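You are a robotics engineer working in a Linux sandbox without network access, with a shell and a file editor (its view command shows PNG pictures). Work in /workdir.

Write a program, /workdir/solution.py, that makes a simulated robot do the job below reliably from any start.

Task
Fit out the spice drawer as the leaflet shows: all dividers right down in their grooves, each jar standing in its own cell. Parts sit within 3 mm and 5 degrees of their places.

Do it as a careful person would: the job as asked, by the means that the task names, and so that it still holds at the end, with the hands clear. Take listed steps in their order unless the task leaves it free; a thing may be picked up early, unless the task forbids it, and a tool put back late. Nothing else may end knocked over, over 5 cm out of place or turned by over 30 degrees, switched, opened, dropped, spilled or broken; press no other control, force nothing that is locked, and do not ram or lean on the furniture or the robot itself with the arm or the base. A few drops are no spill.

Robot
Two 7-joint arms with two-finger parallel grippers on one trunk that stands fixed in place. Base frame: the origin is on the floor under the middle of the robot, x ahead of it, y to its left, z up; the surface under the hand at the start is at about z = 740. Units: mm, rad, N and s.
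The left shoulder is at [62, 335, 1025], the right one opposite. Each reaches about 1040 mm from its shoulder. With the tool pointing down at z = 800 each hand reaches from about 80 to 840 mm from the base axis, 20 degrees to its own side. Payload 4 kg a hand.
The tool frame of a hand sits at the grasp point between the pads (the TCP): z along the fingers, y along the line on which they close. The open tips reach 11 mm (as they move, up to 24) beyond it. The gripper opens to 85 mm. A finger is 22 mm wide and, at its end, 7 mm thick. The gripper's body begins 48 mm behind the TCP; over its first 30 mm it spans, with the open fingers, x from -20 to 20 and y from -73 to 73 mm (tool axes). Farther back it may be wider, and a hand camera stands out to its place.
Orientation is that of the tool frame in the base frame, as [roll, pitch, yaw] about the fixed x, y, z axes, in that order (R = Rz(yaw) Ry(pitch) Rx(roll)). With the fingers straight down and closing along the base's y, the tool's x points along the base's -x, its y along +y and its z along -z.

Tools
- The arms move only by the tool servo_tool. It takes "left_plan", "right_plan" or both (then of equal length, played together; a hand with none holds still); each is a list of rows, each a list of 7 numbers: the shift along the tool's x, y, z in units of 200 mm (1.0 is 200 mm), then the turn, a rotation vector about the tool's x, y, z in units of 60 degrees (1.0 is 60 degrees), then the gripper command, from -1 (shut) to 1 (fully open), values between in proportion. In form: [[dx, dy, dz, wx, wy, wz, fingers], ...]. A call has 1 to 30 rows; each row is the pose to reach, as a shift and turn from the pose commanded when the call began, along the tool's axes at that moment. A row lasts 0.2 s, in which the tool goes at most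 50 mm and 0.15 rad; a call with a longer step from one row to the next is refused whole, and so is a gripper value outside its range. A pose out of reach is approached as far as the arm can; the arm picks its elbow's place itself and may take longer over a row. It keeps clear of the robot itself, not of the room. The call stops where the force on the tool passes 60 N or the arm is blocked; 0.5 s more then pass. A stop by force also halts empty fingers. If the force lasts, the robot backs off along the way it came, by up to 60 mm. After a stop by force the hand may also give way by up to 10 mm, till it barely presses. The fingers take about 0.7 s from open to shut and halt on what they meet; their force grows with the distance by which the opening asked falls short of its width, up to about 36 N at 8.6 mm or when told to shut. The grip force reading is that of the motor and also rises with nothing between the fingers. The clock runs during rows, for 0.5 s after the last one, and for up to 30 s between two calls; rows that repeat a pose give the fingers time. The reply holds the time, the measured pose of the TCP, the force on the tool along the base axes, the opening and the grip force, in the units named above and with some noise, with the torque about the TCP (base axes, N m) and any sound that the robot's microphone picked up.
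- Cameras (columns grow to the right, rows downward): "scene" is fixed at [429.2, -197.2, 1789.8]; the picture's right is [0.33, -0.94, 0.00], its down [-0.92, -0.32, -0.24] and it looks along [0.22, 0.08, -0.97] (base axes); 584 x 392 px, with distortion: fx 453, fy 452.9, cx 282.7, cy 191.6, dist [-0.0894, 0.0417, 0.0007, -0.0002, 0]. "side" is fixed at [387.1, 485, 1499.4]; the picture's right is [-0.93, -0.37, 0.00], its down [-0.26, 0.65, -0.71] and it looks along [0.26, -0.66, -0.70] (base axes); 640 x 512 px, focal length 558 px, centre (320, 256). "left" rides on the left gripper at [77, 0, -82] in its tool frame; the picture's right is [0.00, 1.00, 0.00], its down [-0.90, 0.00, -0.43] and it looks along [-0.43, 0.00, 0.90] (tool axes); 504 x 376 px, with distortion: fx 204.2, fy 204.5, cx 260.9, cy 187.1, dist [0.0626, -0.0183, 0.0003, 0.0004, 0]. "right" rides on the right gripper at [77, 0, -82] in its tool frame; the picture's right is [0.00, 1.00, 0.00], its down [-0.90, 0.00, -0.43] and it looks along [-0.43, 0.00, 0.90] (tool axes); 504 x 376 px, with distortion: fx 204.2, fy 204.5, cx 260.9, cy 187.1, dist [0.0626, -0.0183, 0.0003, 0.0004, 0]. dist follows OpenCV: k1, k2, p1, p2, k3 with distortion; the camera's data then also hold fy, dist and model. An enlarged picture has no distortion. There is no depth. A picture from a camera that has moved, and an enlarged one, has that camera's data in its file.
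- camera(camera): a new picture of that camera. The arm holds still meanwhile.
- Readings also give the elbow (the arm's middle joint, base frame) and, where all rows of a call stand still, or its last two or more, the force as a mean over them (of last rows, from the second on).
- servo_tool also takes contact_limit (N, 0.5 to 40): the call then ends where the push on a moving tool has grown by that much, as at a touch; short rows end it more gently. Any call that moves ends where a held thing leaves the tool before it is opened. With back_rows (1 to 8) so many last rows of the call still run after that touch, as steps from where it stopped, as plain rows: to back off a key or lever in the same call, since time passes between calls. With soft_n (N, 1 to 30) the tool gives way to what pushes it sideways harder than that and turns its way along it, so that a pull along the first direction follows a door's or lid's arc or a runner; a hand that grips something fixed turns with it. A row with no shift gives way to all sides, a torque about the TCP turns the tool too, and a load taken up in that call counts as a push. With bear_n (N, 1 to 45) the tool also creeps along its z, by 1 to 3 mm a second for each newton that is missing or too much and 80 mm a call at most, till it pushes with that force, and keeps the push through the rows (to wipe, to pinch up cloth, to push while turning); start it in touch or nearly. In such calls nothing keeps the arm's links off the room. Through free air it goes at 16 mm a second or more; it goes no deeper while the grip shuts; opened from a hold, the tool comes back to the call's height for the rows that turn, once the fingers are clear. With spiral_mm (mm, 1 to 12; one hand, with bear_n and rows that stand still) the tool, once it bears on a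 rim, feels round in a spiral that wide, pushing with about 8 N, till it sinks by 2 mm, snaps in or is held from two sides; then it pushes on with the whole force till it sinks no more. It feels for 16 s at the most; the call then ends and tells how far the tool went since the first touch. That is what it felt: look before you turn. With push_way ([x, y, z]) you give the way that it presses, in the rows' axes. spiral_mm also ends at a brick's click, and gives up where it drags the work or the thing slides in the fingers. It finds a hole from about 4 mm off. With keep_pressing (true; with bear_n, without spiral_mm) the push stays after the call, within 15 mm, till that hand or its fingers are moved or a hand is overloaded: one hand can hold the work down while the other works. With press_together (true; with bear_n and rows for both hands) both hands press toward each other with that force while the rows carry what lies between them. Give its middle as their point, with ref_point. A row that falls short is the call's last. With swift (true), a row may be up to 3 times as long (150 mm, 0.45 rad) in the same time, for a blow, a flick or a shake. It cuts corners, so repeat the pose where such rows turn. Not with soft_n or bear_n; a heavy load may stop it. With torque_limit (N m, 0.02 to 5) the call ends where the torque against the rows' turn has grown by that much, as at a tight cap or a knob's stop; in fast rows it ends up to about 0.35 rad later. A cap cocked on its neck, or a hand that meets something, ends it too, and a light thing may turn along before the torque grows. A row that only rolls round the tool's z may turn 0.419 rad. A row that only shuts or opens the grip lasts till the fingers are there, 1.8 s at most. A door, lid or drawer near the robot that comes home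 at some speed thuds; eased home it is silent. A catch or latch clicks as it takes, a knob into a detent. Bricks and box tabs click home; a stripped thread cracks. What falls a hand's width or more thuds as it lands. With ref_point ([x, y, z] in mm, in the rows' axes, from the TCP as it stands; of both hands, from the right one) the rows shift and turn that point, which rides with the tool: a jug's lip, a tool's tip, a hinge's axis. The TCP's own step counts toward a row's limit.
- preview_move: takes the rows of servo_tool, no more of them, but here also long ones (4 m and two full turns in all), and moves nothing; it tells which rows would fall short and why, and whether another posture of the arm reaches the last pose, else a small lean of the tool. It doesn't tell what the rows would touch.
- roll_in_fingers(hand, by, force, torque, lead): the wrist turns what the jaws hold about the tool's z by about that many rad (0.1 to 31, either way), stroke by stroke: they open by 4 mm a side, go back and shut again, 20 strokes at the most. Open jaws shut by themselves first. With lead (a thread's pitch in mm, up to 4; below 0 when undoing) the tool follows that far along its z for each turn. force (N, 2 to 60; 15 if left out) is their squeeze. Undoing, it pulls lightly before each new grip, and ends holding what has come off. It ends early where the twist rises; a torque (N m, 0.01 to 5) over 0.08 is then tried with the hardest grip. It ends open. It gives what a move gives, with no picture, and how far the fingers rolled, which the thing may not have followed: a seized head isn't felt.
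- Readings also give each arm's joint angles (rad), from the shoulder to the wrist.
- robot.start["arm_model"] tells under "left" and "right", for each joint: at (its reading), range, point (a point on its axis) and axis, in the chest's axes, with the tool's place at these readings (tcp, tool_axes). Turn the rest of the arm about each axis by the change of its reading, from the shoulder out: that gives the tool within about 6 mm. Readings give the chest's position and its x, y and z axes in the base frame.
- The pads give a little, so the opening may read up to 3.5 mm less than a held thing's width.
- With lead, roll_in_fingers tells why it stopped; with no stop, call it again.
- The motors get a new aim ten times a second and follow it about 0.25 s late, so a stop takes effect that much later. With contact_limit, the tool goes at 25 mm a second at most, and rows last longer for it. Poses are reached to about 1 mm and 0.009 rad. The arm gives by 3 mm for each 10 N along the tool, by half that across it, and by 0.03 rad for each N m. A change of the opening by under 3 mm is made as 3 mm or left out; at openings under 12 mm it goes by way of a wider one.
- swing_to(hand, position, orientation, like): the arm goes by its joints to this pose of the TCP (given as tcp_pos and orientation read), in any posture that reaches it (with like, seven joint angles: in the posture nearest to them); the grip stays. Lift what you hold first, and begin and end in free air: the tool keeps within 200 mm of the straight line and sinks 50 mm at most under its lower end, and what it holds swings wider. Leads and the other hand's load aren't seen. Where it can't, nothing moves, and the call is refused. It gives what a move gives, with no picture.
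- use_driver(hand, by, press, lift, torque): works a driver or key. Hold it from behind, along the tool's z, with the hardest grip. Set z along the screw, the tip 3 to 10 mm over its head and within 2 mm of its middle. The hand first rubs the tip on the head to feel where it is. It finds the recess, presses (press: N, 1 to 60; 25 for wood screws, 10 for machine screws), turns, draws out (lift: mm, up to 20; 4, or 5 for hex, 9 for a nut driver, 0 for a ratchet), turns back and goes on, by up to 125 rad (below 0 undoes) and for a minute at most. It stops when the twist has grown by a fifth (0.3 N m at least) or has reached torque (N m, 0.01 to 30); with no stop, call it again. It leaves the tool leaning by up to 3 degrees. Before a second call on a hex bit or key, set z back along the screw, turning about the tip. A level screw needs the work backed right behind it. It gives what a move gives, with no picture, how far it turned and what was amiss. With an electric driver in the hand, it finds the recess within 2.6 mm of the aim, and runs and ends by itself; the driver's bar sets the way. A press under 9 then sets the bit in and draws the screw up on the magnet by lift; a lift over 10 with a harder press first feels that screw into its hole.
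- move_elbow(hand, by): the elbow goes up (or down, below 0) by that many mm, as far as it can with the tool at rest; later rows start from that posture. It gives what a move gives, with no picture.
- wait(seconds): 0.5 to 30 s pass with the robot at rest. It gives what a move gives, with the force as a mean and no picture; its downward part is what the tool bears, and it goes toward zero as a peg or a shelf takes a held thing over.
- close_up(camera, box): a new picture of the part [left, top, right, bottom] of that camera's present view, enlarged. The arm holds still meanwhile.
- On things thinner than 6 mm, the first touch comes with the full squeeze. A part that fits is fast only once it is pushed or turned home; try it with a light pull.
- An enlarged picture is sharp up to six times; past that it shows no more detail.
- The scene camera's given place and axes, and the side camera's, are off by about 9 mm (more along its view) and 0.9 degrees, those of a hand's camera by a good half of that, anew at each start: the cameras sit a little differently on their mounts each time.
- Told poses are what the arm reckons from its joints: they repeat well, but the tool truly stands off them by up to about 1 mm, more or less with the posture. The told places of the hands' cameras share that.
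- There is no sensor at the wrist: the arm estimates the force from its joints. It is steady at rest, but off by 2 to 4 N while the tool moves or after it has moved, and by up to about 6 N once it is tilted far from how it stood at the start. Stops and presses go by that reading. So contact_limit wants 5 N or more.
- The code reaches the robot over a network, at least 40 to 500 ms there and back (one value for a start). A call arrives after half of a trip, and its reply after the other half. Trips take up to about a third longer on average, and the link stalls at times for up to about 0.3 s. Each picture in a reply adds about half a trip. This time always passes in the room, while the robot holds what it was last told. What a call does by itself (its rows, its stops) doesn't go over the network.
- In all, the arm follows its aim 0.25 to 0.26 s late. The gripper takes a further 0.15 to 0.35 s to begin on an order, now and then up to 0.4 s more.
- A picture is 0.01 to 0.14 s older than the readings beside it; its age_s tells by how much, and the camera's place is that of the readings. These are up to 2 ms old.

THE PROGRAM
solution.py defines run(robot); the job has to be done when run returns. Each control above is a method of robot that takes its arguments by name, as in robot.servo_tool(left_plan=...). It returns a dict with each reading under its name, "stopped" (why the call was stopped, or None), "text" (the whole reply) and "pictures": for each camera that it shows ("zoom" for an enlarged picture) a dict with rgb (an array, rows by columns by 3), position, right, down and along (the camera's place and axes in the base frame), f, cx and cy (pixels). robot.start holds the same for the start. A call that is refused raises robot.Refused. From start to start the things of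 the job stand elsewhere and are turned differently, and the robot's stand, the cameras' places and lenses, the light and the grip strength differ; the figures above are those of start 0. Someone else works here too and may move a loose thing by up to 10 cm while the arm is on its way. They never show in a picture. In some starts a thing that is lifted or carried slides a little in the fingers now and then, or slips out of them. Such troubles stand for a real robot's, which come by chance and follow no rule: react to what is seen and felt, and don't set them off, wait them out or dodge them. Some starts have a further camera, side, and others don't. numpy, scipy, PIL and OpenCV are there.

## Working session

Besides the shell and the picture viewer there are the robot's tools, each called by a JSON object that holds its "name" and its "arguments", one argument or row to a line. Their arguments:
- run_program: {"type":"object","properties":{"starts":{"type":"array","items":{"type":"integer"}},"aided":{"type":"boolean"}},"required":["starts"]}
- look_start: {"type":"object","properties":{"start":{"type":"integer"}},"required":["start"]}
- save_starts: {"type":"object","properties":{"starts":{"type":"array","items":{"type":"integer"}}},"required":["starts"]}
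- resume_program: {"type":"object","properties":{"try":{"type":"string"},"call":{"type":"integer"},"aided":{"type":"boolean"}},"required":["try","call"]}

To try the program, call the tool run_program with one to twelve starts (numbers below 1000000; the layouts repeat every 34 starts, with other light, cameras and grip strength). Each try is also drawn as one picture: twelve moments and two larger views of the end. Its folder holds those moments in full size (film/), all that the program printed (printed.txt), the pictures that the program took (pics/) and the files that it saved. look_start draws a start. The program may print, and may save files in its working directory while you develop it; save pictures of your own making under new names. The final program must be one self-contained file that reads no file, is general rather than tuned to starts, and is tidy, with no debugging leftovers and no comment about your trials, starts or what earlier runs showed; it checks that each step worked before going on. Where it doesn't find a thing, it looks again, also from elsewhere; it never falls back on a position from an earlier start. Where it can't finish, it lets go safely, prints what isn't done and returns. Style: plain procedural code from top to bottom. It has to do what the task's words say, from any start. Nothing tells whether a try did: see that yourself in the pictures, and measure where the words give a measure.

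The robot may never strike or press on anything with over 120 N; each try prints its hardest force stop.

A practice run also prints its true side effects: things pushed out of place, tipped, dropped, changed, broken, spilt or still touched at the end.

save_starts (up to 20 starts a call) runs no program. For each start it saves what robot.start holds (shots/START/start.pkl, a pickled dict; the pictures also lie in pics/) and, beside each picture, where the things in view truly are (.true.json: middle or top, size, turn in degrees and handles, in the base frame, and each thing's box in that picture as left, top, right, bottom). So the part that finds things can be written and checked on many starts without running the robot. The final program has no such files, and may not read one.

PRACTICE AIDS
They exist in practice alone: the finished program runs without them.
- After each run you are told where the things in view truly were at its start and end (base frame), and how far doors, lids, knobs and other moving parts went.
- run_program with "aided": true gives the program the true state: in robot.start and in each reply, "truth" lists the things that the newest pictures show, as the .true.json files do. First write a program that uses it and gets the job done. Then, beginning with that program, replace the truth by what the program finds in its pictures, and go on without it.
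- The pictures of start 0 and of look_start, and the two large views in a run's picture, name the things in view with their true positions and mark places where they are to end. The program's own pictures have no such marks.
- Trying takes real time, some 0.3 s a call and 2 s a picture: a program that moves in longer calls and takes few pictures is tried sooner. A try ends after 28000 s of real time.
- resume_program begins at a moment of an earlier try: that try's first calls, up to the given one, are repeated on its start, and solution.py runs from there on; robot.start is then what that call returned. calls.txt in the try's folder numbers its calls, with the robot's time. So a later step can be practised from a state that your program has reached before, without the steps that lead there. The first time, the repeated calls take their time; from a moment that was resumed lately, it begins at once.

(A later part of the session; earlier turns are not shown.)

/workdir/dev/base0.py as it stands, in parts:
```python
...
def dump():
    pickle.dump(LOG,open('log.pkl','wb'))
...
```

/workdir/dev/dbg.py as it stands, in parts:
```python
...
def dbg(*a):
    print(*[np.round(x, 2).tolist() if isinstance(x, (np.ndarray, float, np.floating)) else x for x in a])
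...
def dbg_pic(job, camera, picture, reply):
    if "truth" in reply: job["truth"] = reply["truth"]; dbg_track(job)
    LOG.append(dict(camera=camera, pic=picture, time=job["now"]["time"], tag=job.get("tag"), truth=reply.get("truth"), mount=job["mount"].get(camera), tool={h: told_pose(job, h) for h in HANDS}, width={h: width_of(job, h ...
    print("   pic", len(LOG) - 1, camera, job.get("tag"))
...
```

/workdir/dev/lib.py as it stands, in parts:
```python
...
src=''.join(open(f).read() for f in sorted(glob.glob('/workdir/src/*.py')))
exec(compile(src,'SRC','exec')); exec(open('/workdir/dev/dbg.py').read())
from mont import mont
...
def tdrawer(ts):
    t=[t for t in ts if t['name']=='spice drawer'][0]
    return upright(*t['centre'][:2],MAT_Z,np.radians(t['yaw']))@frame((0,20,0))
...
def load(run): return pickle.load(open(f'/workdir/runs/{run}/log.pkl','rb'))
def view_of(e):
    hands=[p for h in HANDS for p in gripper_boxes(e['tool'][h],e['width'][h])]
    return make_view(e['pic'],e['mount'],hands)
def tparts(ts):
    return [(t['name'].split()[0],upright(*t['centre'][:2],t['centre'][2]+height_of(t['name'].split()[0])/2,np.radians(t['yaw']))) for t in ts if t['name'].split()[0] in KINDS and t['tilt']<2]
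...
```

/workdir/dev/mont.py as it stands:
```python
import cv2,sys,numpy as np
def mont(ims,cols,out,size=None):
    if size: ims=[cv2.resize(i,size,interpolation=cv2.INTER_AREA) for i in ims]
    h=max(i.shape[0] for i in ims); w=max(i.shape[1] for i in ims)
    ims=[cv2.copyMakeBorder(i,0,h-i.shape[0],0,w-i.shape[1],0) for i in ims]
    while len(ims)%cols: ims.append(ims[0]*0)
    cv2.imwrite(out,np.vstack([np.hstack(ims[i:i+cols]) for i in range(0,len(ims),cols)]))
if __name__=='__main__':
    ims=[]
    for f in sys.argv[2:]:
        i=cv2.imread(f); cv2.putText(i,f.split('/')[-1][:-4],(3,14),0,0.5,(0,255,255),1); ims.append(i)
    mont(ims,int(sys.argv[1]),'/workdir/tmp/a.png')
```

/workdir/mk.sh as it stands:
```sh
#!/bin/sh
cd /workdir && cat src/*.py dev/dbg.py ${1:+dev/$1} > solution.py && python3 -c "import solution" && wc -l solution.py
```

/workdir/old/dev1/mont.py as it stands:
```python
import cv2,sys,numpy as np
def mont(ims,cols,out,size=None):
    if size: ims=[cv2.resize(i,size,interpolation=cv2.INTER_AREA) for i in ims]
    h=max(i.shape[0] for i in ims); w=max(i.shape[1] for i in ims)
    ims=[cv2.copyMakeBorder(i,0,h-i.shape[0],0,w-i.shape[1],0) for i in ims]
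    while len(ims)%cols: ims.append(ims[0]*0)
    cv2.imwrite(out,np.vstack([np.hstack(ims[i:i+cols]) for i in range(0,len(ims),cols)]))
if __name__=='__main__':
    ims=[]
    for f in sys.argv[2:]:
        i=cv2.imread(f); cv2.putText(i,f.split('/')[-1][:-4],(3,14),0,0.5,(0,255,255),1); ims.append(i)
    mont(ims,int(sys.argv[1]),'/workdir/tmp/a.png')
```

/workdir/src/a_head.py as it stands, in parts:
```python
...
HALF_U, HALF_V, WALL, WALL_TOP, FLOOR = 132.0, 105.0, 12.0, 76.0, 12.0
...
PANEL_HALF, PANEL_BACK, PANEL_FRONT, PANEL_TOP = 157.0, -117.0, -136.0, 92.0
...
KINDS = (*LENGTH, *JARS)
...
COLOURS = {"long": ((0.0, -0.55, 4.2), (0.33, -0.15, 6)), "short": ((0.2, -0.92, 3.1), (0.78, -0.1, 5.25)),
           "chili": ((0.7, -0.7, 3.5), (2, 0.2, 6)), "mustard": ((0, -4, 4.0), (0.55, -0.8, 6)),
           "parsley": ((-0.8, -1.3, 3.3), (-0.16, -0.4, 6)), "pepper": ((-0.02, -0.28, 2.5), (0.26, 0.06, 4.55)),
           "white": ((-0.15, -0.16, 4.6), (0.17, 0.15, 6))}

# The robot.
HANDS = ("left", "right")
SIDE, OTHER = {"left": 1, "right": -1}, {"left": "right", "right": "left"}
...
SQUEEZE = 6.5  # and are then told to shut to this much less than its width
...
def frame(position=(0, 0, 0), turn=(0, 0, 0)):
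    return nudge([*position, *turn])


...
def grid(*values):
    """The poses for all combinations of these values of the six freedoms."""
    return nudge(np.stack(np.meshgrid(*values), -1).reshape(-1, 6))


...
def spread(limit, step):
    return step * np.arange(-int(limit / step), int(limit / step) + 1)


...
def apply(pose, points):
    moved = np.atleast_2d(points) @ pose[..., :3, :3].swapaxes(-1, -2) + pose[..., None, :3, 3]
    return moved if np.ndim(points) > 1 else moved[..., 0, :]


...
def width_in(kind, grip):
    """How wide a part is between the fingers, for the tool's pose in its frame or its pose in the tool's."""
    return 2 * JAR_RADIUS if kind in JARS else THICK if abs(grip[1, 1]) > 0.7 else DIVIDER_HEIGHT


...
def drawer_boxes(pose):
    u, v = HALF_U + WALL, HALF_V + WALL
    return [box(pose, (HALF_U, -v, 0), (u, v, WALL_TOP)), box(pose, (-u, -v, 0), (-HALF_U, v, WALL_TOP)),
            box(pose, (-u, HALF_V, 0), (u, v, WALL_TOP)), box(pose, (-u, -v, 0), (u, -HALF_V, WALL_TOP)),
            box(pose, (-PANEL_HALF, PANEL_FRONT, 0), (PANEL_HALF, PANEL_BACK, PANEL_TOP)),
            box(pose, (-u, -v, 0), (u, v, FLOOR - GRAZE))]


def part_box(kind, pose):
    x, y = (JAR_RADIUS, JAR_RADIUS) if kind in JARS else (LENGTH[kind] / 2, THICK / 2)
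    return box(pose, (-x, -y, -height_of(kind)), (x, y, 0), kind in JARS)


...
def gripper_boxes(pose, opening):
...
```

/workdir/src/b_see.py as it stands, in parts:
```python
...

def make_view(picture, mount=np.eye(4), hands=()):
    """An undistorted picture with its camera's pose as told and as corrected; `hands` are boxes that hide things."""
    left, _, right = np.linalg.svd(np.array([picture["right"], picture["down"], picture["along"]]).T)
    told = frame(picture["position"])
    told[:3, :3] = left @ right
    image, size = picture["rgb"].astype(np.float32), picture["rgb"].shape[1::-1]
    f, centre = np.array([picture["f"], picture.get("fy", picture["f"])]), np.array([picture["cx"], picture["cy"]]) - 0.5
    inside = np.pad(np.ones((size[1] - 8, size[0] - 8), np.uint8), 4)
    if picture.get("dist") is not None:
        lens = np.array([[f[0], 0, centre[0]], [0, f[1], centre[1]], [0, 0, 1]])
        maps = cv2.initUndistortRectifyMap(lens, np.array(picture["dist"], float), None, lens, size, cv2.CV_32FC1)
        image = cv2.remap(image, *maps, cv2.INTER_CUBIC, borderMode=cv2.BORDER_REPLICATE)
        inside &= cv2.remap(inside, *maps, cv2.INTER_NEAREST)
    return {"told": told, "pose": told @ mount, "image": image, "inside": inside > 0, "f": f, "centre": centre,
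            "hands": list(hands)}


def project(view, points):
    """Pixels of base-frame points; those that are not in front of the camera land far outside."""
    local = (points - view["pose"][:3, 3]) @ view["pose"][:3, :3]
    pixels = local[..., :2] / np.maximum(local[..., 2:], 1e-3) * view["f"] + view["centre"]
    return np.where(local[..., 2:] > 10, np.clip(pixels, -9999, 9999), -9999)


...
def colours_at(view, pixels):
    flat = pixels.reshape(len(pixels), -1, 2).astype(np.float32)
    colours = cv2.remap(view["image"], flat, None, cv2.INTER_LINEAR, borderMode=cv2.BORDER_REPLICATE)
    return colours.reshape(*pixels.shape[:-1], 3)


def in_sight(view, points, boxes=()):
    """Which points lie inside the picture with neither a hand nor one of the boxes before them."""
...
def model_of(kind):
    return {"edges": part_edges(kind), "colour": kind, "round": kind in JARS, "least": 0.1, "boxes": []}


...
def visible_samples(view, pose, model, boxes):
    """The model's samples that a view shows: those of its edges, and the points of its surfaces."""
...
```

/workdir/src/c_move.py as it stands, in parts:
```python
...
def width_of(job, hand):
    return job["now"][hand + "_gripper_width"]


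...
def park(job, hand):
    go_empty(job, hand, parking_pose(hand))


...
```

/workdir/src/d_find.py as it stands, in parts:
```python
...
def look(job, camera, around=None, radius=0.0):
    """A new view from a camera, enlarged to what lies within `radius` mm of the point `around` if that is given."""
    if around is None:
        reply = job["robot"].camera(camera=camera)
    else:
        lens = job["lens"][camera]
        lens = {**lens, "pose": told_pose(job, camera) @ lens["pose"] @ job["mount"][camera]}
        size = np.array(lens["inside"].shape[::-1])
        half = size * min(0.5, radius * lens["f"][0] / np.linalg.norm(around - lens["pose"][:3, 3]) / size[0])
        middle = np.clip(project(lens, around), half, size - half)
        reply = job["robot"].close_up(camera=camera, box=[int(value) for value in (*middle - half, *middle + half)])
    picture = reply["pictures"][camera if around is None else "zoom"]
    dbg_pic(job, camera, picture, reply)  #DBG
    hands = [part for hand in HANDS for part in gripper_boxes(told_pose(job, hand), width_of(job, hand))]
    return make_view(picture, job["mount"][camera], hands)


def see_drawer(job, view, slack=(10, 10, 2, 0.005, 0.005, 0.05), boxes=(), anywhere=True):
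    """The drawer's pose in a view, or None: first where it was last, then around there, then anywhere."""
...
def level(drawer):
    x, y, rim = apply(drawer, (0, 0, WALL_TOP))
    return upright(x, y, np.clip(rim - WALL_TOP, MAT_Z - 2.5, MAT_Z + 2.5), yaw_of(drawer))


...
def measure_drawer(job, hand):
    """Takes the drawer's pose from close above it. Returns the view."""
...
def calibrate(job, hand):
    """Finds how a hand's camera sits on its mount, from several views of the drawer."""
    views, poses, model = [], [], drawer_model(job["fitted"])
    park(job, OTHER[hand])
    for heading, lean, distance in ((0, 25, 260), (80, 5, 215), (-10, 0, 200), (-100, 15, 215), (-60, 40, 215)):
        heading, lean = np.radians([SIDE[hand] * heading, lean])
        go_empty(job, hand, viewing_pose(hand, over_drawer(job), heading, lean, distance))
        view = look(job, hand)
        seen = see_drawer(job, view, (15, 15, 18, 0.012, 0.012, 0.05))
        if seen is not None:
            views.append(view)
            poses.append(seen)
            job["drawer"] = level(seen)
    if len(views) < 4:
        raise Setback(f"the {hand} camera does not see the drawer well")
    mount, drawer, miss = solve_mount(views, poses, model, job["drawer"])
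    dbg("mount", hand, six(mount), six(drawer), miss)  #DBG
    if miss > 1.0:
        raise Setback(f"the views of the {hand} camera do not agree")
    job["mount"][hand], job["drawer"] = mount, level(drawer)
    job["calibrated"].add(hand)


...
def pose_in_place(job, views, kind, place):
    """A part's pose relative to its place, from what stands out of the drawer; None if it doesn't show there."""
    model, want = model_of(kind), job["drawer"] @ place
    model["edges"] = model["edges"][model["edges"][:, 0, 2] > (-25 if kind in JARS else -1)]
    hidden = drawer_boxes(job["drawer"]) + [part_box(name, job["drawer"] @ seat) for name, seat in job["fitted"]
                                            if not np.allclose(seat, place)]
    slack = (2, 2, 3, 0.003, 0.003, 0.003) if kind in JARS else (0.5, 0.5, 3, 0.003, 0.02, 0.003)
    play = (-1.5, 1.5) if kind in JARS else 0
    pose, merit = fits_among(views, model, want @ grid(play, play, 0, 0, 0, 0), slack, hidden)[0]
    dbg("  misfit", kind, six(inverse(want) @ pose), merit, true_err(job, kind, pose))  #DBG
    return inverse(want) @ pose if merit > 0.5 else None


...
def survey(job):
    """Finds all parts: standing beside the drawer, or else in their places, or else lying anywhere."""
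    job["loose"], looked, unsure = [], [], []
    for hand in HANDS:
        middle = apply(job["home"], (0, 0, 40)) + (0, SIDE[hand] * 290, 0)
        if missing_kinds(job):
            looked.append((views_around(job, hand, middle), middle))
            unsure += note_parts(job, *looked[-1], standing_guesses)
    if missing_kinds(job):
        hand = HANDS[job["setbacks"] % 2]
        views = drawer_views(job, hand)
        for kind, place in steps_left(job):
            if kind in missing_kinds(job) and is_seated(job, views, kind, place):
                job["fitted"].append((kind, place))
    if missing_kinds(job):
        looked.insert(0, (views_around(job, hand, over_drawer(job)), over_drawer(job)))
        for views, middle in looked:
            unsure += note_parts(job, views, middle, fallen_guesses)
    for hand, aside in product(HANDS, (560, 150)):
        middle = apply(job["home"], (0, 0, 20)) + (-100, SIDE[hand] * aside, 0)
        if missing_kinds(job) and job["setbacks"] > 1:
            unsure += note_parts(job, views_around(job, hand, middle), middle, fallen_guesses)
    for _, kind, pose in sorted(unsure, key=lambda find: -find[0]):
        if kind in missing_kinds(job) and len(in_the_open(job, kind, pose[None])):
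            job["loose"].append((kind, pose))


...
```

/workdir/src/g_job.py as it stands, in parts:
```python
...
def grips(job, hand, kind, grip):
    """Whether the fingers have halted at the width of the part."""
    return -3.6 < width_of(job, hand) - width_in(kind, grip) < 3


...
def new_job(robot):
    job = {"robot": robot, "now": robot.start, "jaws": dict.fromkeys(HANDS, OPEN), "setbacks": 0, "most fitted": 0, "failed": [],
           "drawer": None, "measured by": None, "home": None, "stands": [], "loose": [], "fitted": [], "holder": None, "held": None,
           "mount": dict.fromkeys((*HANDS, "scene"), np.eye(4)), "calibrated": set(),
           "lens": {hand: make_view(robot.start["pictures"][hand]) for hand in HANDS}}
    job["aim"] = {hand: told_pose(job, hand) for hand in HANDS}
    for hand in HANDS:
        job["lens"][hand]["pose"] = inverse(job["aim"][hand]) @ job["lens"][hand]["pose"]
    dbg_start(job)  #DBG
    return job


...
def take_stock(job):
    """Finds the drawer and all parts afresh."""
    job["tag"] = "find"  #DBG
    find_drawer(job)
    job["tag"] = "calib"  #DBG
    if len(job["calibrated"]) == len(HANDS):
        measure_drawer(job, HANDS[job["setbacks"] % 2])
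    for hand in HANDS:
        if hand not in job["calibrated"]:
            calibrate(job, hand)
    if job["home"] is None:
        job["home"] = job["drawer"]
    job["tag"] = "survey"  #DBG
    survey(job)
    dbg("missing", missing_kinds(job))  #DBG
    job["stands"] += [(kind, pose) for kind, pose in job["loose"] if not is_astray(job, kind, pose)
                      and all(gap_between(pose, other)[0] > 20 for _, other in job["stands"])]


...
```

```bash
cd /workdir; cat dev/t_wb.py; cat dev/truth.py; cat > dev/t_cast.py <<'E'
exec(open('/workdir/dev/lib.py').read())
import os
rows={c:[] for c in ('scene','left','right')}
for s in sorted(map(int,os.listdir('/workdir/shots'))):
    st=pickle.load(open(f'/workdir/shots/{s}/start.pkl','rb'))
    ts=json.load(open(f'/workdir/shots/{s}/pics/000_scene.true.json'))['things']
    D=tdrawer(ts)
    for cam in rows:
        v=make_view(st['pictures'][cam])
        hands=[]
        for h in HANDS:
            p=frame(st[h+'_tcp_pos']); p[:3,:3]=Rotation.from_euler('xyz',st[h+'_orientation']).as_matrix(); hands+=gripper_boxes(p,85)
        v['hands']=hands
        pts=apply(D,[(u,w,PANEL_TOP) for u in range(-140,141,8) for w in np.arange(-145,-105,2.)])
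        ok=in_sight(v,pts)
        if ok.sum()<200: continue
        c=colours_at(v,project(v,pts[ok]))
        c=c[c[:,2]>=np.percentile(c[:,2],85)]; c=np.median(c,0)+2
        rows[cam].append((s,np.log(c[0]/c[1]),np.log(c[2]/c[1]),np.log(c.max()),*c))
for cam,r in rows.items():
    r=np.array(r); print(cam,len(r))
    for k,n in ((1,'rg'),(2,'bg'),(3,'bright')):
        o=np.argsort(r[:,k]); print('  ',n,np.percentile(r[:,k],[0,5,25,50,75,95,100]),'low',r[o[:3],0],'high',r[o[-3:],0])
E
OMP_NUM_THREADS=1 python3 dev/t_cast.py
```

```text
from lib import *
def f(c): c=np.array(c)+2; return np.array([np.log(c[0]/c[1]),np.log(c[2]/c[1]),np.log(c.max())])
def colour_of(view, points, boxes=()):
    points = points[in_sight(view, points, boxes)]
    return np.median(colours_at(view, project(view, points)[None])[0], 0) if len(points) > 2 else None
for run in sorted(glob.glob('/workdir/runs/013*')):
    L=load(run.split('/')[-1])
    for cam in HANDS:
        out=[]
        for e in L:
            if e['tag']!='calib' or e['camera']!=cam: continue
            v=view_of(e); td=tdrawer(e['truth'])
            c=colour_of(v,apply(td,[(x,PANEL_BACK-9,PANEL_TOP) for x in range(-108,109,18)]),drawer_boxes(td))
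            d=colour_of(v,apply(td,[(x,y,FLOOR) for x in range(-50,51,25) for y in range(-50,51,25)]),drawer_boxes(td))
            if c is not None: out.append(np.r_[f(c),f(d)])
        o=np.array(out); print(run[-7:],cam[0],np.median(o,0),' floor range',np.ptp(o[:,3:],axis=0))
import json,glob,pickle,numpy as np
def things(s):
    th={}
    for f in glob.glob(f'/workdir/shots/{s}/pics/*.true.json'):
        for t in json.load(open(f))['things']: th[(t['name'],tuple(t['centre']))]=t
    return list(th.values())
def drawer_xy(t):
    a=np.radians(t['yaw']); return np.array(t['centre'][:2])+20*np.array([-np.sin(a),np.cos(a)]),a
scene 70
   rg [-0.06  0.01  0.04  0.07  0.09  0.12  0.32] low [55. 74. 58.] high [21. 72. 62.]
   bg [-0.51 -0.1  -0.07 -0.05 -0.02  0.02  0.05] low [62. 72. 63.] high [16. 74. 55.]
   bright [5.12 5.21 5.35 5.44 5.52 5.55 5.55] low [62.  5. 26.] high [83. 78. 52.]
left 55
   rg [-0.02 -0.01  0.01  0.03  0.05  0.08  0.1 ] low [68.  8.  1.] high [32. 52. 91.]
   bg [-0.08 -0.08 -0.04 -0.03 -0.    0.01  0.03] low [73.  5. 52.] high [18. 68. 51.]
   bright [5.31 5.38 5.46 5.51 5.55 5.55 5.55] low [31. 19. 85.] high [11.  7. 80.]
right 62
   rg [-0.01 -0.    0.    0.04  0.06  0.09  0.12] low [76. 29. 84.] high [90. 75. 69.]
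   bg [-0.09 -0.07 -0.06 -0.03 -0.01  0.01  0.05] low [69. 82.  5.] high [11. 28. 89.]
   bright [5.02 5.2  5.39 5.47 5.55 5.55 5.55] low [66. 19. 16.] high [71. 57. 55.]
```

```bash
cd /workdir; cat > dev/t_m.py <<'E'
import sys,cv2; sys.path.insert(0,'/workdir/dev'); from mont import mont
ims=[]
for s in sys.argv[1:]:
    for c in ('scene','left','right'):
        im=cv2.resize(cv2.imread(f'/workdir/shots/{s}/pics/000_{c}.png'),(380,270),interpolation=cv2.INTER_AREA); cv2.putText(im,f'{s} {c}',(3,14),0,0.5,(0,255,255),1); ims.append(im)
mont(ims,3,'/workdir/tmp/a.png')
E
python3 dev/t_m.py 62 72 69 55
cat > dev/t_cast2.py <<'E'
exec(open('/workdir/dev/lib.py').read())
import os
out={}
for s in sorted(map(int,os.listdir('/workdir/shots'))):
    st=pickle.load(open(f'/workdir/shots/{s}/start.pkl','rb'))
    for cam in HANDS:
        im=st['pictures'][cam]['rgb'].astype(float)
        c=im[345:372,200:320].reshape(-1,3).mean(0)+2
        out.setdefault(cam,[]).append((s,np.log(c[0]/c[1]),np.log(c[2]/c[1]),np.log(c[1])))
for cam,r in out.items():
    r=np.array(r)
    for k,n in ((1,'rg'),(2,'bg'),(3,'bright')):
        o=np.argsort(r[:,k]); print(cam,n,np.percentile(r[:,k],[0,5,25,50,75,95,100]),'low',r[o[:3],0],'high',r[o[-3:],0])
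E
OMP_NUM_THREADS=1 python3 dev/t_cast2.py
```

```text
left rg [0.05 0.07 0.13 0.18 0.21 0.3  0.34] low [ 9. 68. 14.] high [22.  5. 58.]
left bg [-0.43 -0.39 -0.26 -0.2  -0.11 -0.05  0.06] low [52. 82. 73.] high [10.  9. 26.]
left bright [2.94 3.14 3.59 4.31 4.68 4.98 5.09] low [66. 77. 21.] high [78. 30. 20.]
right rg [-0.08  0.01  0.08  0.12  0.17  0.23  0.33] low [26.  9. 76.] high [69. 60. 82.]
right bg [-0.36 -0.29 -0.19 -0.14 -0.1  -0.    0.12] low [52. 60. 91.] high [ 6.  9. 26.]
right bright [2.87 3.22 3.68 4.57 4.85 5.13 5.26] low [50. 69. 54.] high [76. 58. 30.]
```

View /workdir/tmp/a.png

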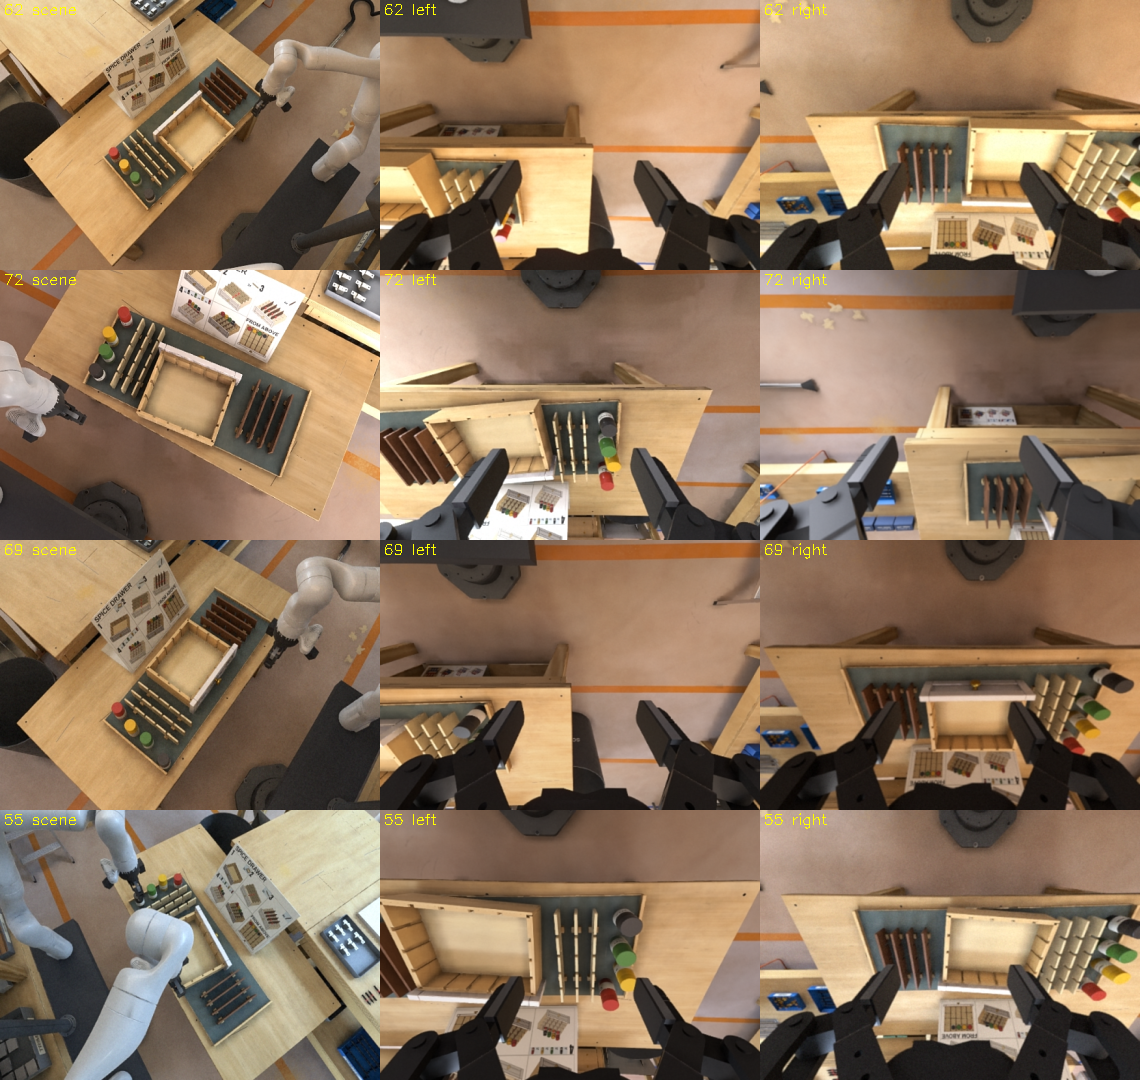

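```bash
cd /workdir; cat > dev/t_cast3.py <<'E'
exec(open('/workdir/dev/lib.py').read())
import os
def f(c): c=np.array(c)+2; return np.stack([np.log(c[...,0]/c[...,1]),np.log(c[...,2]/c[...,1]),np.log(c[...,:2].max(-1))],-1)
runs={}
for r in sorted(os.listdir('/workdir/runs')):
    if int(r[:3])>=13 and os.path.exists(f'/workdir/runs/{r}/log.pkl') and 'start' in r: runs[r.split('_')[1]]=r
data={}
for s,r in runs.items():
    try: L=load(r)
    except Exception as e: print(r,e); continue
    for e in L:
        if e['camera']=='scene' or not e['truth'] or e['drawer'] is None: continue
        tag=(e['tag'] or '').split()[0]
        if tag not in('survey','calib','pick'): continue
        d=data.setdefault((s,e['camera']),{})
        v=view_of(e); D=e['drawer']
        parts=e['loose'] if tag=='pick' else tparts(e['truth'])
        boxes=drawer_boxes(D)+[part_box(*p) for p in parts]
        def add(name,pts,bx=boxes):
            ok=in_sight(v,pts,bx)
            if ok.sum()>2: d.setdefault(name,[]).append(f(colours_at(v,project(v,pts[ok]))))
        if tag=='calib':
            if np.allclose(e['mount'],np.eye(4)):
                D=see_drawer({'fitted':[],'drawer':D,'truth':None},v,(15,15,18,.012,.012,.05),anywhere=False) if False else D
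            add('white',apply(D,[(x,-126.5,PANEL_TOP) for x in range(-108,109,18)]))
            add('floor',apply(D,[(x,y,FLOOR) for x in range(-50,51,25) for y in range(-50,51,25)]))
            add('mat',apply(D,[(x,y,0) for x in (-190,-175,175,190) for y in range(-100,101,25)]+[(x,y,0) for y in (-170,150) for x in range(-100,101,25)]))
        else:
            for k,p in parts:
                pts=visible_samples(v,p,model_of(k),[b for b in boxes if b[0] is not p])[1]
                if len(pts)>2: add(k,apply(p,pts),[])
    del L
pickle.dump({k:{n:np.concatenate(x) for n,x in d.items()} for k,d in data.items()},open('/workdir/tmp/cast.pkl','wb'))
print(len(data))
E
time OMP_NUM_THREADS=1 python3 dev/t_cast3.py
cat > dev/t_cast4.py <<'E'
exec(open('/workdir/dev/lib.py').read())
data=pickle.load(open('/workdir/tmp/cast.pkl','rb'))
med={k:{n:np.median(x,0) for n,x in d.items()} for k,d in data.items()}
for n in ('white','floor','mat',*KINDS):
    r=np.array([m[n] for m in med.values() if n in m]); print(n,len(r),'min',r.min(0),'med',np.median(r,0),'max',r.max(0),'sd',r.std(0),COLOURS.get(n))
    for ref in ('white','floor','mat'):
        q=np.array([m[n]-m[ref] for m in med.values() if n in m and ref in m]); print('      -',ref,q.std(0),end='')
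    print()
    if n in COLOURS:
        lo,hi=COLOURS[n]
        sh=sorted((round(float(((d[n]>=lo)&(d[n]<=hi)).all(1).mean()),2),k) for k,d in data.items() if n in d); print('      worst',sh[:5],'median',sh[len(sh)//2][0])
E
OMP_NUM_THREADS=1 python3 dev/t_cast4.py
```

```text
72
white 72 min [-0.03 -0.26  4.82] med [ 0.06 -0.04  5.39] max [0.23 0.04 5.55] sd [0.04 0.05 0.11] ((-0.15, -0.16, 4.6), (0.17, 0.15, 6))
      - white [0. 0. 0.]      - floor [0.02 0.03 0.1 ]      - mat [0.1  0.12 0.47]
      worst [(0.33, ('start32', 'left')), (0.43, ('start48', 'left')), (0.45, ('start34', 'left')), (0.55, ('start34', 'right')), (0.61, ('start25', 'left'))] median 1.0
floor 72 min [ 0.06 -0.35  5.1 ] med [ 0.15 -0.29  5.35] max [ 0.22 -0.22  5.53] sd [0.03 0.03 0.1 ] None
      - white [0.02 0.03 0.1 ]      - floor [0. 0. 0.]      - mat [0.09 0.11 0.47]
mat 72 min [-0.05 -0.61  3.62] med [ 0.15 -0.29  4.5 ] max [ 0.37 -0.04  5.47] sd [0.1  0.11 0.48] None
      - white [0.1  0.12 0.47]      - floor [0.09 0.11 0.47]      - mat [0. 0. 0.]
long 46 min [ 0.06 -0.4   4.6 ] med [ 0.16 -0.31  4.89] max [ 0.23 -0.22  5.25] sd [0.03 0.03 0.14] ((0.0, -0.55, 4.2), (0.33, -0.15, 6))
      - white [0.03 0.04 0.16]      - floor [0.01 0.02 0.13]      - mat [0.1  0.12 0.51]
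      worst [(0.67, ('start48', 'right')), (0.78, ('start49', 'right')), (0.81, ('start35', 'right')), (0.82, ('start48', 'left')), (0.84, ('start44', 'left'))] median 0.99
short 50 min [ 0.29 -0.7   3.72] med [ 0.4  -0.36  4.2 ] max [ 0.63 -0.25  4.64] sd [0.08 0.13 0.19] ((0.2, -0.92, 3.1), (0.78, -0.1, 5.25))
      - white [0.08 0.13 0.17]      - floor [0.08 0.12 0.17]      - mat [0.12 0.17 0.5 ]
      worst [(0.82, ('start32', 'left')), (0.85, ('start40', 'left')), (0.88, ('start21', 'right')), (0.88, ('start47', 'right')), (0.89, ('start43', 'left'))] median 0.96
chili 48 min [ 0.91 -0.5   3.91] med [ 1.04 -0.31  4.79] max [ 1.28 -0.19  5.16] sd [0.07 0.07 0.25] ((0.7, -0.7, 3.5), (2, 0.2, 6))
      - white [0.07 0.07 0.25]      - floor [0.07 0.06 0.23]      - mat [0.13 0.13 0.55]
      worst [(0.71, ('start27', 'left')), (0.75, ('start48', 'left')), (0.79, ('start48', 'right')), (0.81, ('start21', 'left')), (0.81, ('start35', 'left'))] median 0.9
mustard 49 min [ 0.2  -1.99  4.25] med [ 0.28 -1.34  5.15] max [ 0.35 -0.94  5.46] sd [0.03 0.2  0.27] ((0, -4, 4.0), (0.55, -0.8, 6))
      - white [0.03 0.2  0.28]      - floor [0.01 0.2  0.25]      - mat [0.11 0.25 0.53]
      worst [(0.67, ('start33', 'right')), (0.67, ('start47', 'right')), (0.83, ('start29', 'left')), (0.86, ('start34', 'left')), (0.87, ('start41', 'left'))] median 0.9
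parsley 48 min [-0.59   nan  3.76] med [-0.31   nan  4.61] max [-0.22   nan  4.99] sd [0.08  nan 0.29] ((-0.8, -1.3, 3.3), (-0.16, -0.4, 6))
      - white [0.08  nan 0.3 ]      - floor [0.07  nan 0.26]      - mat [0.12  nan 0.54]
      worst [(0.55, ('start48', 'right')), (0.77, ('start48', 'left')), (0.79, ('start21', 'left')), (0.79, ('start44', 'left')), (0.84, ('start25', 'left'))] median 0.93
pepper 49 min [-0.14 -0.18  2.92] med [ 0.11 -0.11  3.94] max [0.2  0.01 4.37] sd [0.06 0.04 0.36] ((-0.02, -0.28, 2.5), (0.26, 0.06, 4.55))
      - white [0.05 0.04 0.37]      - floor [0.05 0.02 0.34]      - mat [0.11 0.12 0.55]
      worst [(0.0, ('start46', 'right')), (0.0, ('start47', 'right')), (0.67, ('start33', 'right')), (0.68, ('start47', 'left')), (0.74, ('start29', 'left'))] median 0.91/workdir/dev/t_cast3.py:3: RuntimeWarning: invalid value encountered in log
  def f(c): c=np.array(c)+2; return np.stack([np.log(c[...,0]/c[...,1]),np.log(c[...,2]/c[...,1]),np.log(c[...,:2].max(-1))],-1)

real	0m17.083s
user	0m17.808s
sys	0m2.490s
```

```bash
cd /workdir; cat > dev/t_cast5.py <<'E'
exec(open('/workdir/dev/lib.py').read())
data=pickle.load(open('/workdir/tmp/cast.pkl','rb'))
for k in [('start46','right'),('start47','right'),('start33','right'),('start48','right'),('start48','left'),('start47','left'),('start32','left')]:
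    print(k,{n:(len(x),np.round(np.median(x,0),2).tolist()) for n,x in data[k].items() if n in('pepper','floor','parsley','white')})
for n in KINDS:
    r=np.array([np.nanmedian(d[n],0) for d in data.values() if n in d and len(d[n])>25]); print(n,len(r),r.min(0),np.median(r,0),r.max(0),COLOURS[n])
E
OMP_NUM_THREADS=1 python3 dev/t_cast5.py; for r in runs/02[01]_*; do grep -h "found" $r/printed.txt | head -11 | awk '{printf "%s ", substr($2,1,1) $9}'; echo $r; done
```

```text
('start46', 'right') {'white': (52, [0.029999999329447746, 0.019999999552965164, 5.260000228881836]), 'floor': (125, [0.12999999523162842, -0.25999999046325684, 5.150000095367432]), 'parsley': (3, [-0.5199999809265137, -0.8600000143051147, 3.759999990463257]), 'pepper': (3, [-0.03999999910593033, -0.019999999552965164, 2.9200000762939453])}
('start47', 'right') {'white': (34, [-0.019999999552965164, 0.03999999910593033, 5.28000020980835]), 'floor': (125, [0.09000000357627869, -0.2199999988079071, 5.130000114440918]), 'parsley': (3, [-0.5899999737739563, -0.8100000023841858, 3.869999885559082]), 'pepper': (3, [-0.14000000059604645, 0.009999999776482582, 2.9700000286102295])}
('start33', 'right') {'white': (43, [0.07999999821186066, -0.07000000029802322, 5.46999979019165]), 'floor': (125, [0.1599999964237213, -0.30000001192092896, 5.369999885559082]), 'parsley': (3, [-0.4699999988079071, -0.9300000071525574, 3.8399999141693115]), 'pepper': (3, [-0.019999999552965164, -0.10999999940395355, 3.059999942779541])}
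('start48', 'right') {'white': (49, [0.07999999821186066, -0.05999999865889549, 5.28000020980835]), 'floor': (141, [0.20000000298023224, -0.3499999940395355, 5.380000114440918]), 'parsley': (38, [-0.2199999988079071, -0.7900000214576721, 4.239999771118164]), 'pepper': (12, [0.09000000357627869, -0.15000000596046448, 3.3399999141693115])}
('start48', 'left') {'white': (30, [0.23000000417232513, -0.25999999046325684, 5.179999828338623]), 'floor': (123, [0.20000000298023224, -0.3499999940395355, 5.420000076293945]), 'parsley': (260, [-0.23999999463558197, nan, 4.570000171661377]), 'pepper': (218, [0.1899999976158142, -0.18000000715255737, 4.099999904632568])}
('start47', 'left') {'white': (29, [-0.029999999329447746, 0.029999999329447746, 5.28000020980835]), 'floor': (121, [0.05999999865889549, -0.2199999988079071, 5.099999904632568]), 'parsley': (155, [-0.4300000071525574, -0.6700000166893005, 4.460000038146973]), 'pepper': (117, [0.0, -0.029999999329447746, 3.799999952316284])}
('start32', 'left') {'white': (46, [0.12999999523162842, -0.23999999463558197, 5.190000057220459]), 'floor': (125, [0.20999999344348907, -0.3499999940395355, 5.429999828338623]), 'parsley': (198, [-0.23999999463558197, -0.7599999904632568, 4.71999979019165]), 'pepper': (152, [0.18000000715255737, -0.15000000596046448, 4.170000076293945])}
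long 46 [ 0.06 -0.4   4.6 ] [ 0.16 -0.31  4.89] [ 0.23 -0.22  5.25] ((0.0, -0.55, 4.2), (0.33, -0.15, 6))
short 50 [ 0.29 -0.7   3.72] [ 0.4  -0.36  4.2 ] [ 0.63 -0.25  4.64] ((0.2, -0.92, 3.1), (0.78, -0.1, 5.25))
chili 42 [ 0.91 -0.45  4.59] [ 1.03 -0.3   4.8 ] [ 1.12 -0.19  5.16] ((0.7, -0.7, 3.5), (2, 0.2, 6))
mustard 42 [ 0.2  -1.59  4.91] [ 0.28 -1.32  5.18] [ 0.35 -0.94  5.46] ((0, -4, 4.0), (0.55, -0.8, 6))
parsley 40 [-0.43 -0.85  4.24] [-0.3  -0.69  4.65] [-0.22 -0.58  4.99] ((-0.8, -1.3, 3.3), (-0.16, -0.4, 6))
pepper 37 [ 0.   -0.18  3.74] [ 0.12 -0.11  3.97] [ 0.2  -0.03  4.37] ((-0.02, -0.28, 2.5), (0.26, 0.06, 4.55))
l0.82 l0.82 l0.79 c0.86 m0.94 p0.92 p0.86 s0.94 s0.93 s0.92 s0.89 runs/020_start15
l0.82 l0.82 l0.78 c0.89 m0.92 p0.88 p0.83 s0.95 s0.92 s0.9 s0.9 runs/020_start33
l0.84 l0.81 l0.76 c0.91 m0.89 p0.9 p0.87 s0.93 s0.93 s0.92 s0.9 runs/020_start40
l0.82 l0.8 l0.8 c0.76 m0.84 p0.94 p0.87 s0.91 s0.89 s0.88 s0.86 runs/020_start41
l0.81 l0.81 l0.8 c0.87 m0.9 p0.9 p0.81 s0.95 s0.95 s0.94 s0.89 runs/020_start42
l0.85 l0.83 l0.81 c0.89 m0.93 p0.88 p0.84 s0.93 s0.92 s0.92 s0.91 runs/020_start43
l0.85 l0.84 l0.82 c0.82 m0.95 p0.85 p0.87 s0.94 s0.93 s0.92 s0.91 runs/020_start44
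l0.85 l0.83 l0.81 c0.8 m0.92 p0.87 p0.87 s0.92 s0.9 s0.88 s0.88 runs/020_start56
l0.83 l0.82 l0.81 c0.73 m0.82 p0.92 p0.85 s0.91 s0.9 s0.88 s0.88 runs/021_start41
l0.81 l0.8 l0.79 c0.86 m0.88 p0.91 p0.8 s0.95 s0.94 s0.94 s0.88 runs/021_start42
l0.79 l0.77 l0.74 c0.82 m0.84 p0.84 p0.81 s0.94 s0.92 s0.92 s0.91 runs/021_start46
l0.84 l0.8 l0.79 c0.75 m0.92 p0.89 p0.79 s0.88 s0.87 s0.85 s0.85 runs/021_start47
l0.81 l0.76 l0.75 c0.87 m0.95 p0.81 p0.77 s0.94 s0.94 s0.94 s0.94 runs/021_start48
l0.86 l0.83 l0.8 c0.82 m0.93 p0.92 p0.86 s0.93 s0.92 s0.91 s0.89 runs/021_start49
```

```bash
cd /workdir; cp -r src old/src_021; python3 - <<'E'
import sys; sys.path.insert(0,'dev'); from ed import *
sub('src/a_head.py','''           "white": ((-0.15, -0.16, 4.6), (0.17, 0.15, 6))}
''','''           "white": ((-0.15, -0.17, 4.6), (0.25, 0.15, 6))}
FLOOR_HUE = np.exp([0.15, 0, -0.29])
''')
sub('src/a_head.py','''"pepper": ((-0.02, -0.28, 2.5), (0.26, 0.06, 4.55))''','''"pepper": ((-0.02, -0.28, 2.5), (0.26, 0.06, 4.6))''')
sub('src/b_see.py','''def make_view(picture, mount=np.eye(4), hands=()):''','''def make_view(picture, mount=np.eye(4), gains=(1, 1, 1), hands=()):''')
sub('src/b_see.py','''picture["rgb"].astype(np.float32), picture''','''picture["rgb"] * np.float32(gains), picture''')
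open('src/b_see.py','a').write('''

def colour_gains(views, poses):
    """Gains for red, green and blue that take out a camera's colour cast, from views of the empty drawer's floor."""
    floor = np.array(list(product(spread(50, 25), spread(50, 25), [FLOOR])))
    colours = np.concatenate([colours_at(view, project(view, apply(pose, floor))) for view, pose in zip(views, poses)])
    colours = colours[(colours.max(1) < 250) & (colours.min(1) > 40)]
    return FLOOR_HUE / np.median(colours / colours[:, 1:2], 0) if len(colours) > 20 else np.ones(3)
''')
sub('src/d_find.py','''make_view(picture, job["mount"][camera], hands)''','''make_view(picture, job["mount"][camera], job["gains"][camera], hands)''')
sub('src/d_find.py','''    job["mount"][hand], job["drawer"] = mount, level(drawer)
''','''    job["mount"][hand], job["gains"][hand], job["drawer"] = mount, colour_gains(views, poses), level(drawer)
    dbg("gains", job["gains"][hand])  #DBG
''')
sub('src/d_find.py','''"""Finds how a hand's camera sits on its mount, from several views of the drawer."""''','''"""Finds how a hand's camera sits on its mount and how it tints things, from several views of the drawer."""''')
sub('src/g_job.py','''"calibrated": set(),''','''"calibrated": set(),
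           "gains": dict.fromkeys((*HANDS, "scene"), np.ones(3)),''')
sub('src/g_job.py','''        measure_drawer(job, HANDS[job["setbacks"] % 2])
''','''        hand = HANDS[job["setbacks"] % 2]
        park(job, OTHER[hand])
        measure_drawer(job, hand)
''')
sub('src/g_job.py','''    return -3.6 < width_of(job, hand) - width_in(kind, grip) < 3
''','''    return max(0, width_in(kind, grip) - SQUEEZE) + 1.3 < width_of(job, hand) < width_in(kind, grip) + 3
''')
sub('src/d_find.py','''want @ grid(play, play, 0, 0, 0, 0)''','''want @ grid(play, play, (-1.5, 1.5), 0, 0, 0)''')
sub('dev/lib.py',"make_view(e['pic'],e['mount'],hands)","make_view(e['pic'],e['mount'],e.get('gains',(1,1,1)),hands)")
sub('dev/dbg.py','mount=job["mount"].get(camera),','mount=job["mount"].get(camera), gains=job["gains"][camera],')
E
grep -B2 -A2 -h "w 36.7\|w 37.2\|w 37.6" runs/0{18,20,21}*/printed.txt | cut -c1-200 | head -40
```

```text
Setback: the drawer is not where it was.
TROUBLE 912.2 held chili
   mv l 918.7 [792.1, 243.3, 960.3] hlc [-5, 34, 0] err [-4.0, -44.2, 96.6] [-34, -2, 56] F [-0.3, -0.2, 3.1] w 36.7 q [0.7, 0.9, 1.2, 1.3, -1.2, 0.9, 0.7]  stopped in row 15 (left hand): the held thi
   !CHANGED chili jar [912.0, 160.0, 775.0] yaw -46.0 tilt 110 [731.0, 820.0] from [799.0, 287.0, 799.0]
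   mv l 926.1 [791.7, 241.8, 821.8] hlc [-5, 34, 0] err [-0.4, -1.5, 0.2] [2, 0, 0] F [0.8, 1.6, 3.4] w 36.7 q [0.6, 1.1, 1.0, 1.4, -1.5, 0.7, 0.9] 10  
   !CHANGED chili jar [905.0, 166.0, 762.0] yaw -18.0 tilt 90 [731.0, 792.0] from [912.0, 160.0, 775.0]
   mv l 927.4 [791.4, 242.5, 811.8] hlc [-5, 34, 0] err [-0.7, -0.8, 0.1] [2, 0, 0] F [-0.1, 0.0, 2.4] w 36.7 q [0.6, 1.1, 1.0, 1.4, -1.5, 0.7, 1.0] 10  
   mv l 928.5 [790.6, 241.2, 811.5] hlc [-5, 34, 0] err [-0.8, -1.3, -0.8] [0, 1, 2] F [1.7, 1.0, 3.1] w 36.7 q [0.6, 1.1, 1.0, 1.4, -1.5, 0.7, 1.0]   
   mv l 930.4 [790.7, 241.4, 811.8] hlc [-5, 34, 0] err [-0.7, -1.1, -0.5] [0, 1, 0] F [1.5, 1.2, 3.2] w 45.6 q [0.6, 1.1, 1.0, 1.4, -1.5, 0.7, 1.0]   
   mv l 932.1 [790.7, 241.6, 867.0] hlc [-5, 34, 0] err [-0.7, -0.7, -0.3] [0, 1, 0] F [0.9, 0.6, 0.3] w 45.6 q [0.6, 1.0, 1.1, 1.4, -1.4, 0.8, 0.9]   
--
   mv l 778.8 [710.5, 225.9, 834.7] hlc [0, 20, 0] err [0.8, 0.2, 1.3] [3, 3, 1] F [0.9, 0.9, -0.4] w 43.9 q [0.0, 0.8, -0.3, 1.4, 0.5, 0.6, -0.5]   
   mv l 780.0 [710.6, 225.7, 859.4] hlc [0, 20, 0] err [0.9, -0.0, 1.0] [1, 3, 1] F [0.2, 0.5, -2.7] w 43.9 q [0.0, 0.8, -0.3, 1.4, 0.5, 0.7, -0.5]   
   mv l 781.5 [710.6, 223.6, 964.8] hlc [0, 20, 0] err [10.1, 244.0, 1.3] [6, -2, -12] F [2.3, -0.1, -1.0] w 37.2 q [-0.0, 0.7, -0.4, 1.2, 0.4, 0.9, -0.4]  stopped in row 5 (left hand): the held thing
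   !CHANGED chili jar [757.0, 138.0, 776.0] yaw 157.0 tilt 89 [750.0, 802.0] from [713.0, 225.0, 799.0]
Setback: the left hand did not get through its move (stopped in row 5 (left hand): the held thing left the tool; the commanded pose is now the measured one).
TROUBLE 781.5 held chili
   mv l 782.4 [710.7, 223.6, 964.9] hlc [0, 20, 0] err [0.1, 0.0, -0.4] [-2, 0, 0] F [2.1, -0.3, -0.9] w 37.6 q [-0.0, 0.7, -0.4, 1.2, 0.4, 0.9, -0.4]   
   !CHANGED chili jar [992.0, 90.0, 762.0] yaw 168.0 tilt 90 [735.0, 789.0] from [757.0, 138.0, 776.0]
   mv l 784.0 [710.7, 223.5, 964.9] hlc [0, 20, 0] err [0.1, -0.1, -0.4] [-2, 0, 0] F [2.1, -0.3, -1.0] w 46.4 q [-0.0, 0.7, -0.4, 1.2, 0.4, 0.9, -0.4]   
```

```bash
cd /workdir; ./mk.sh plain.py
```

```text
1732 solution.py
```

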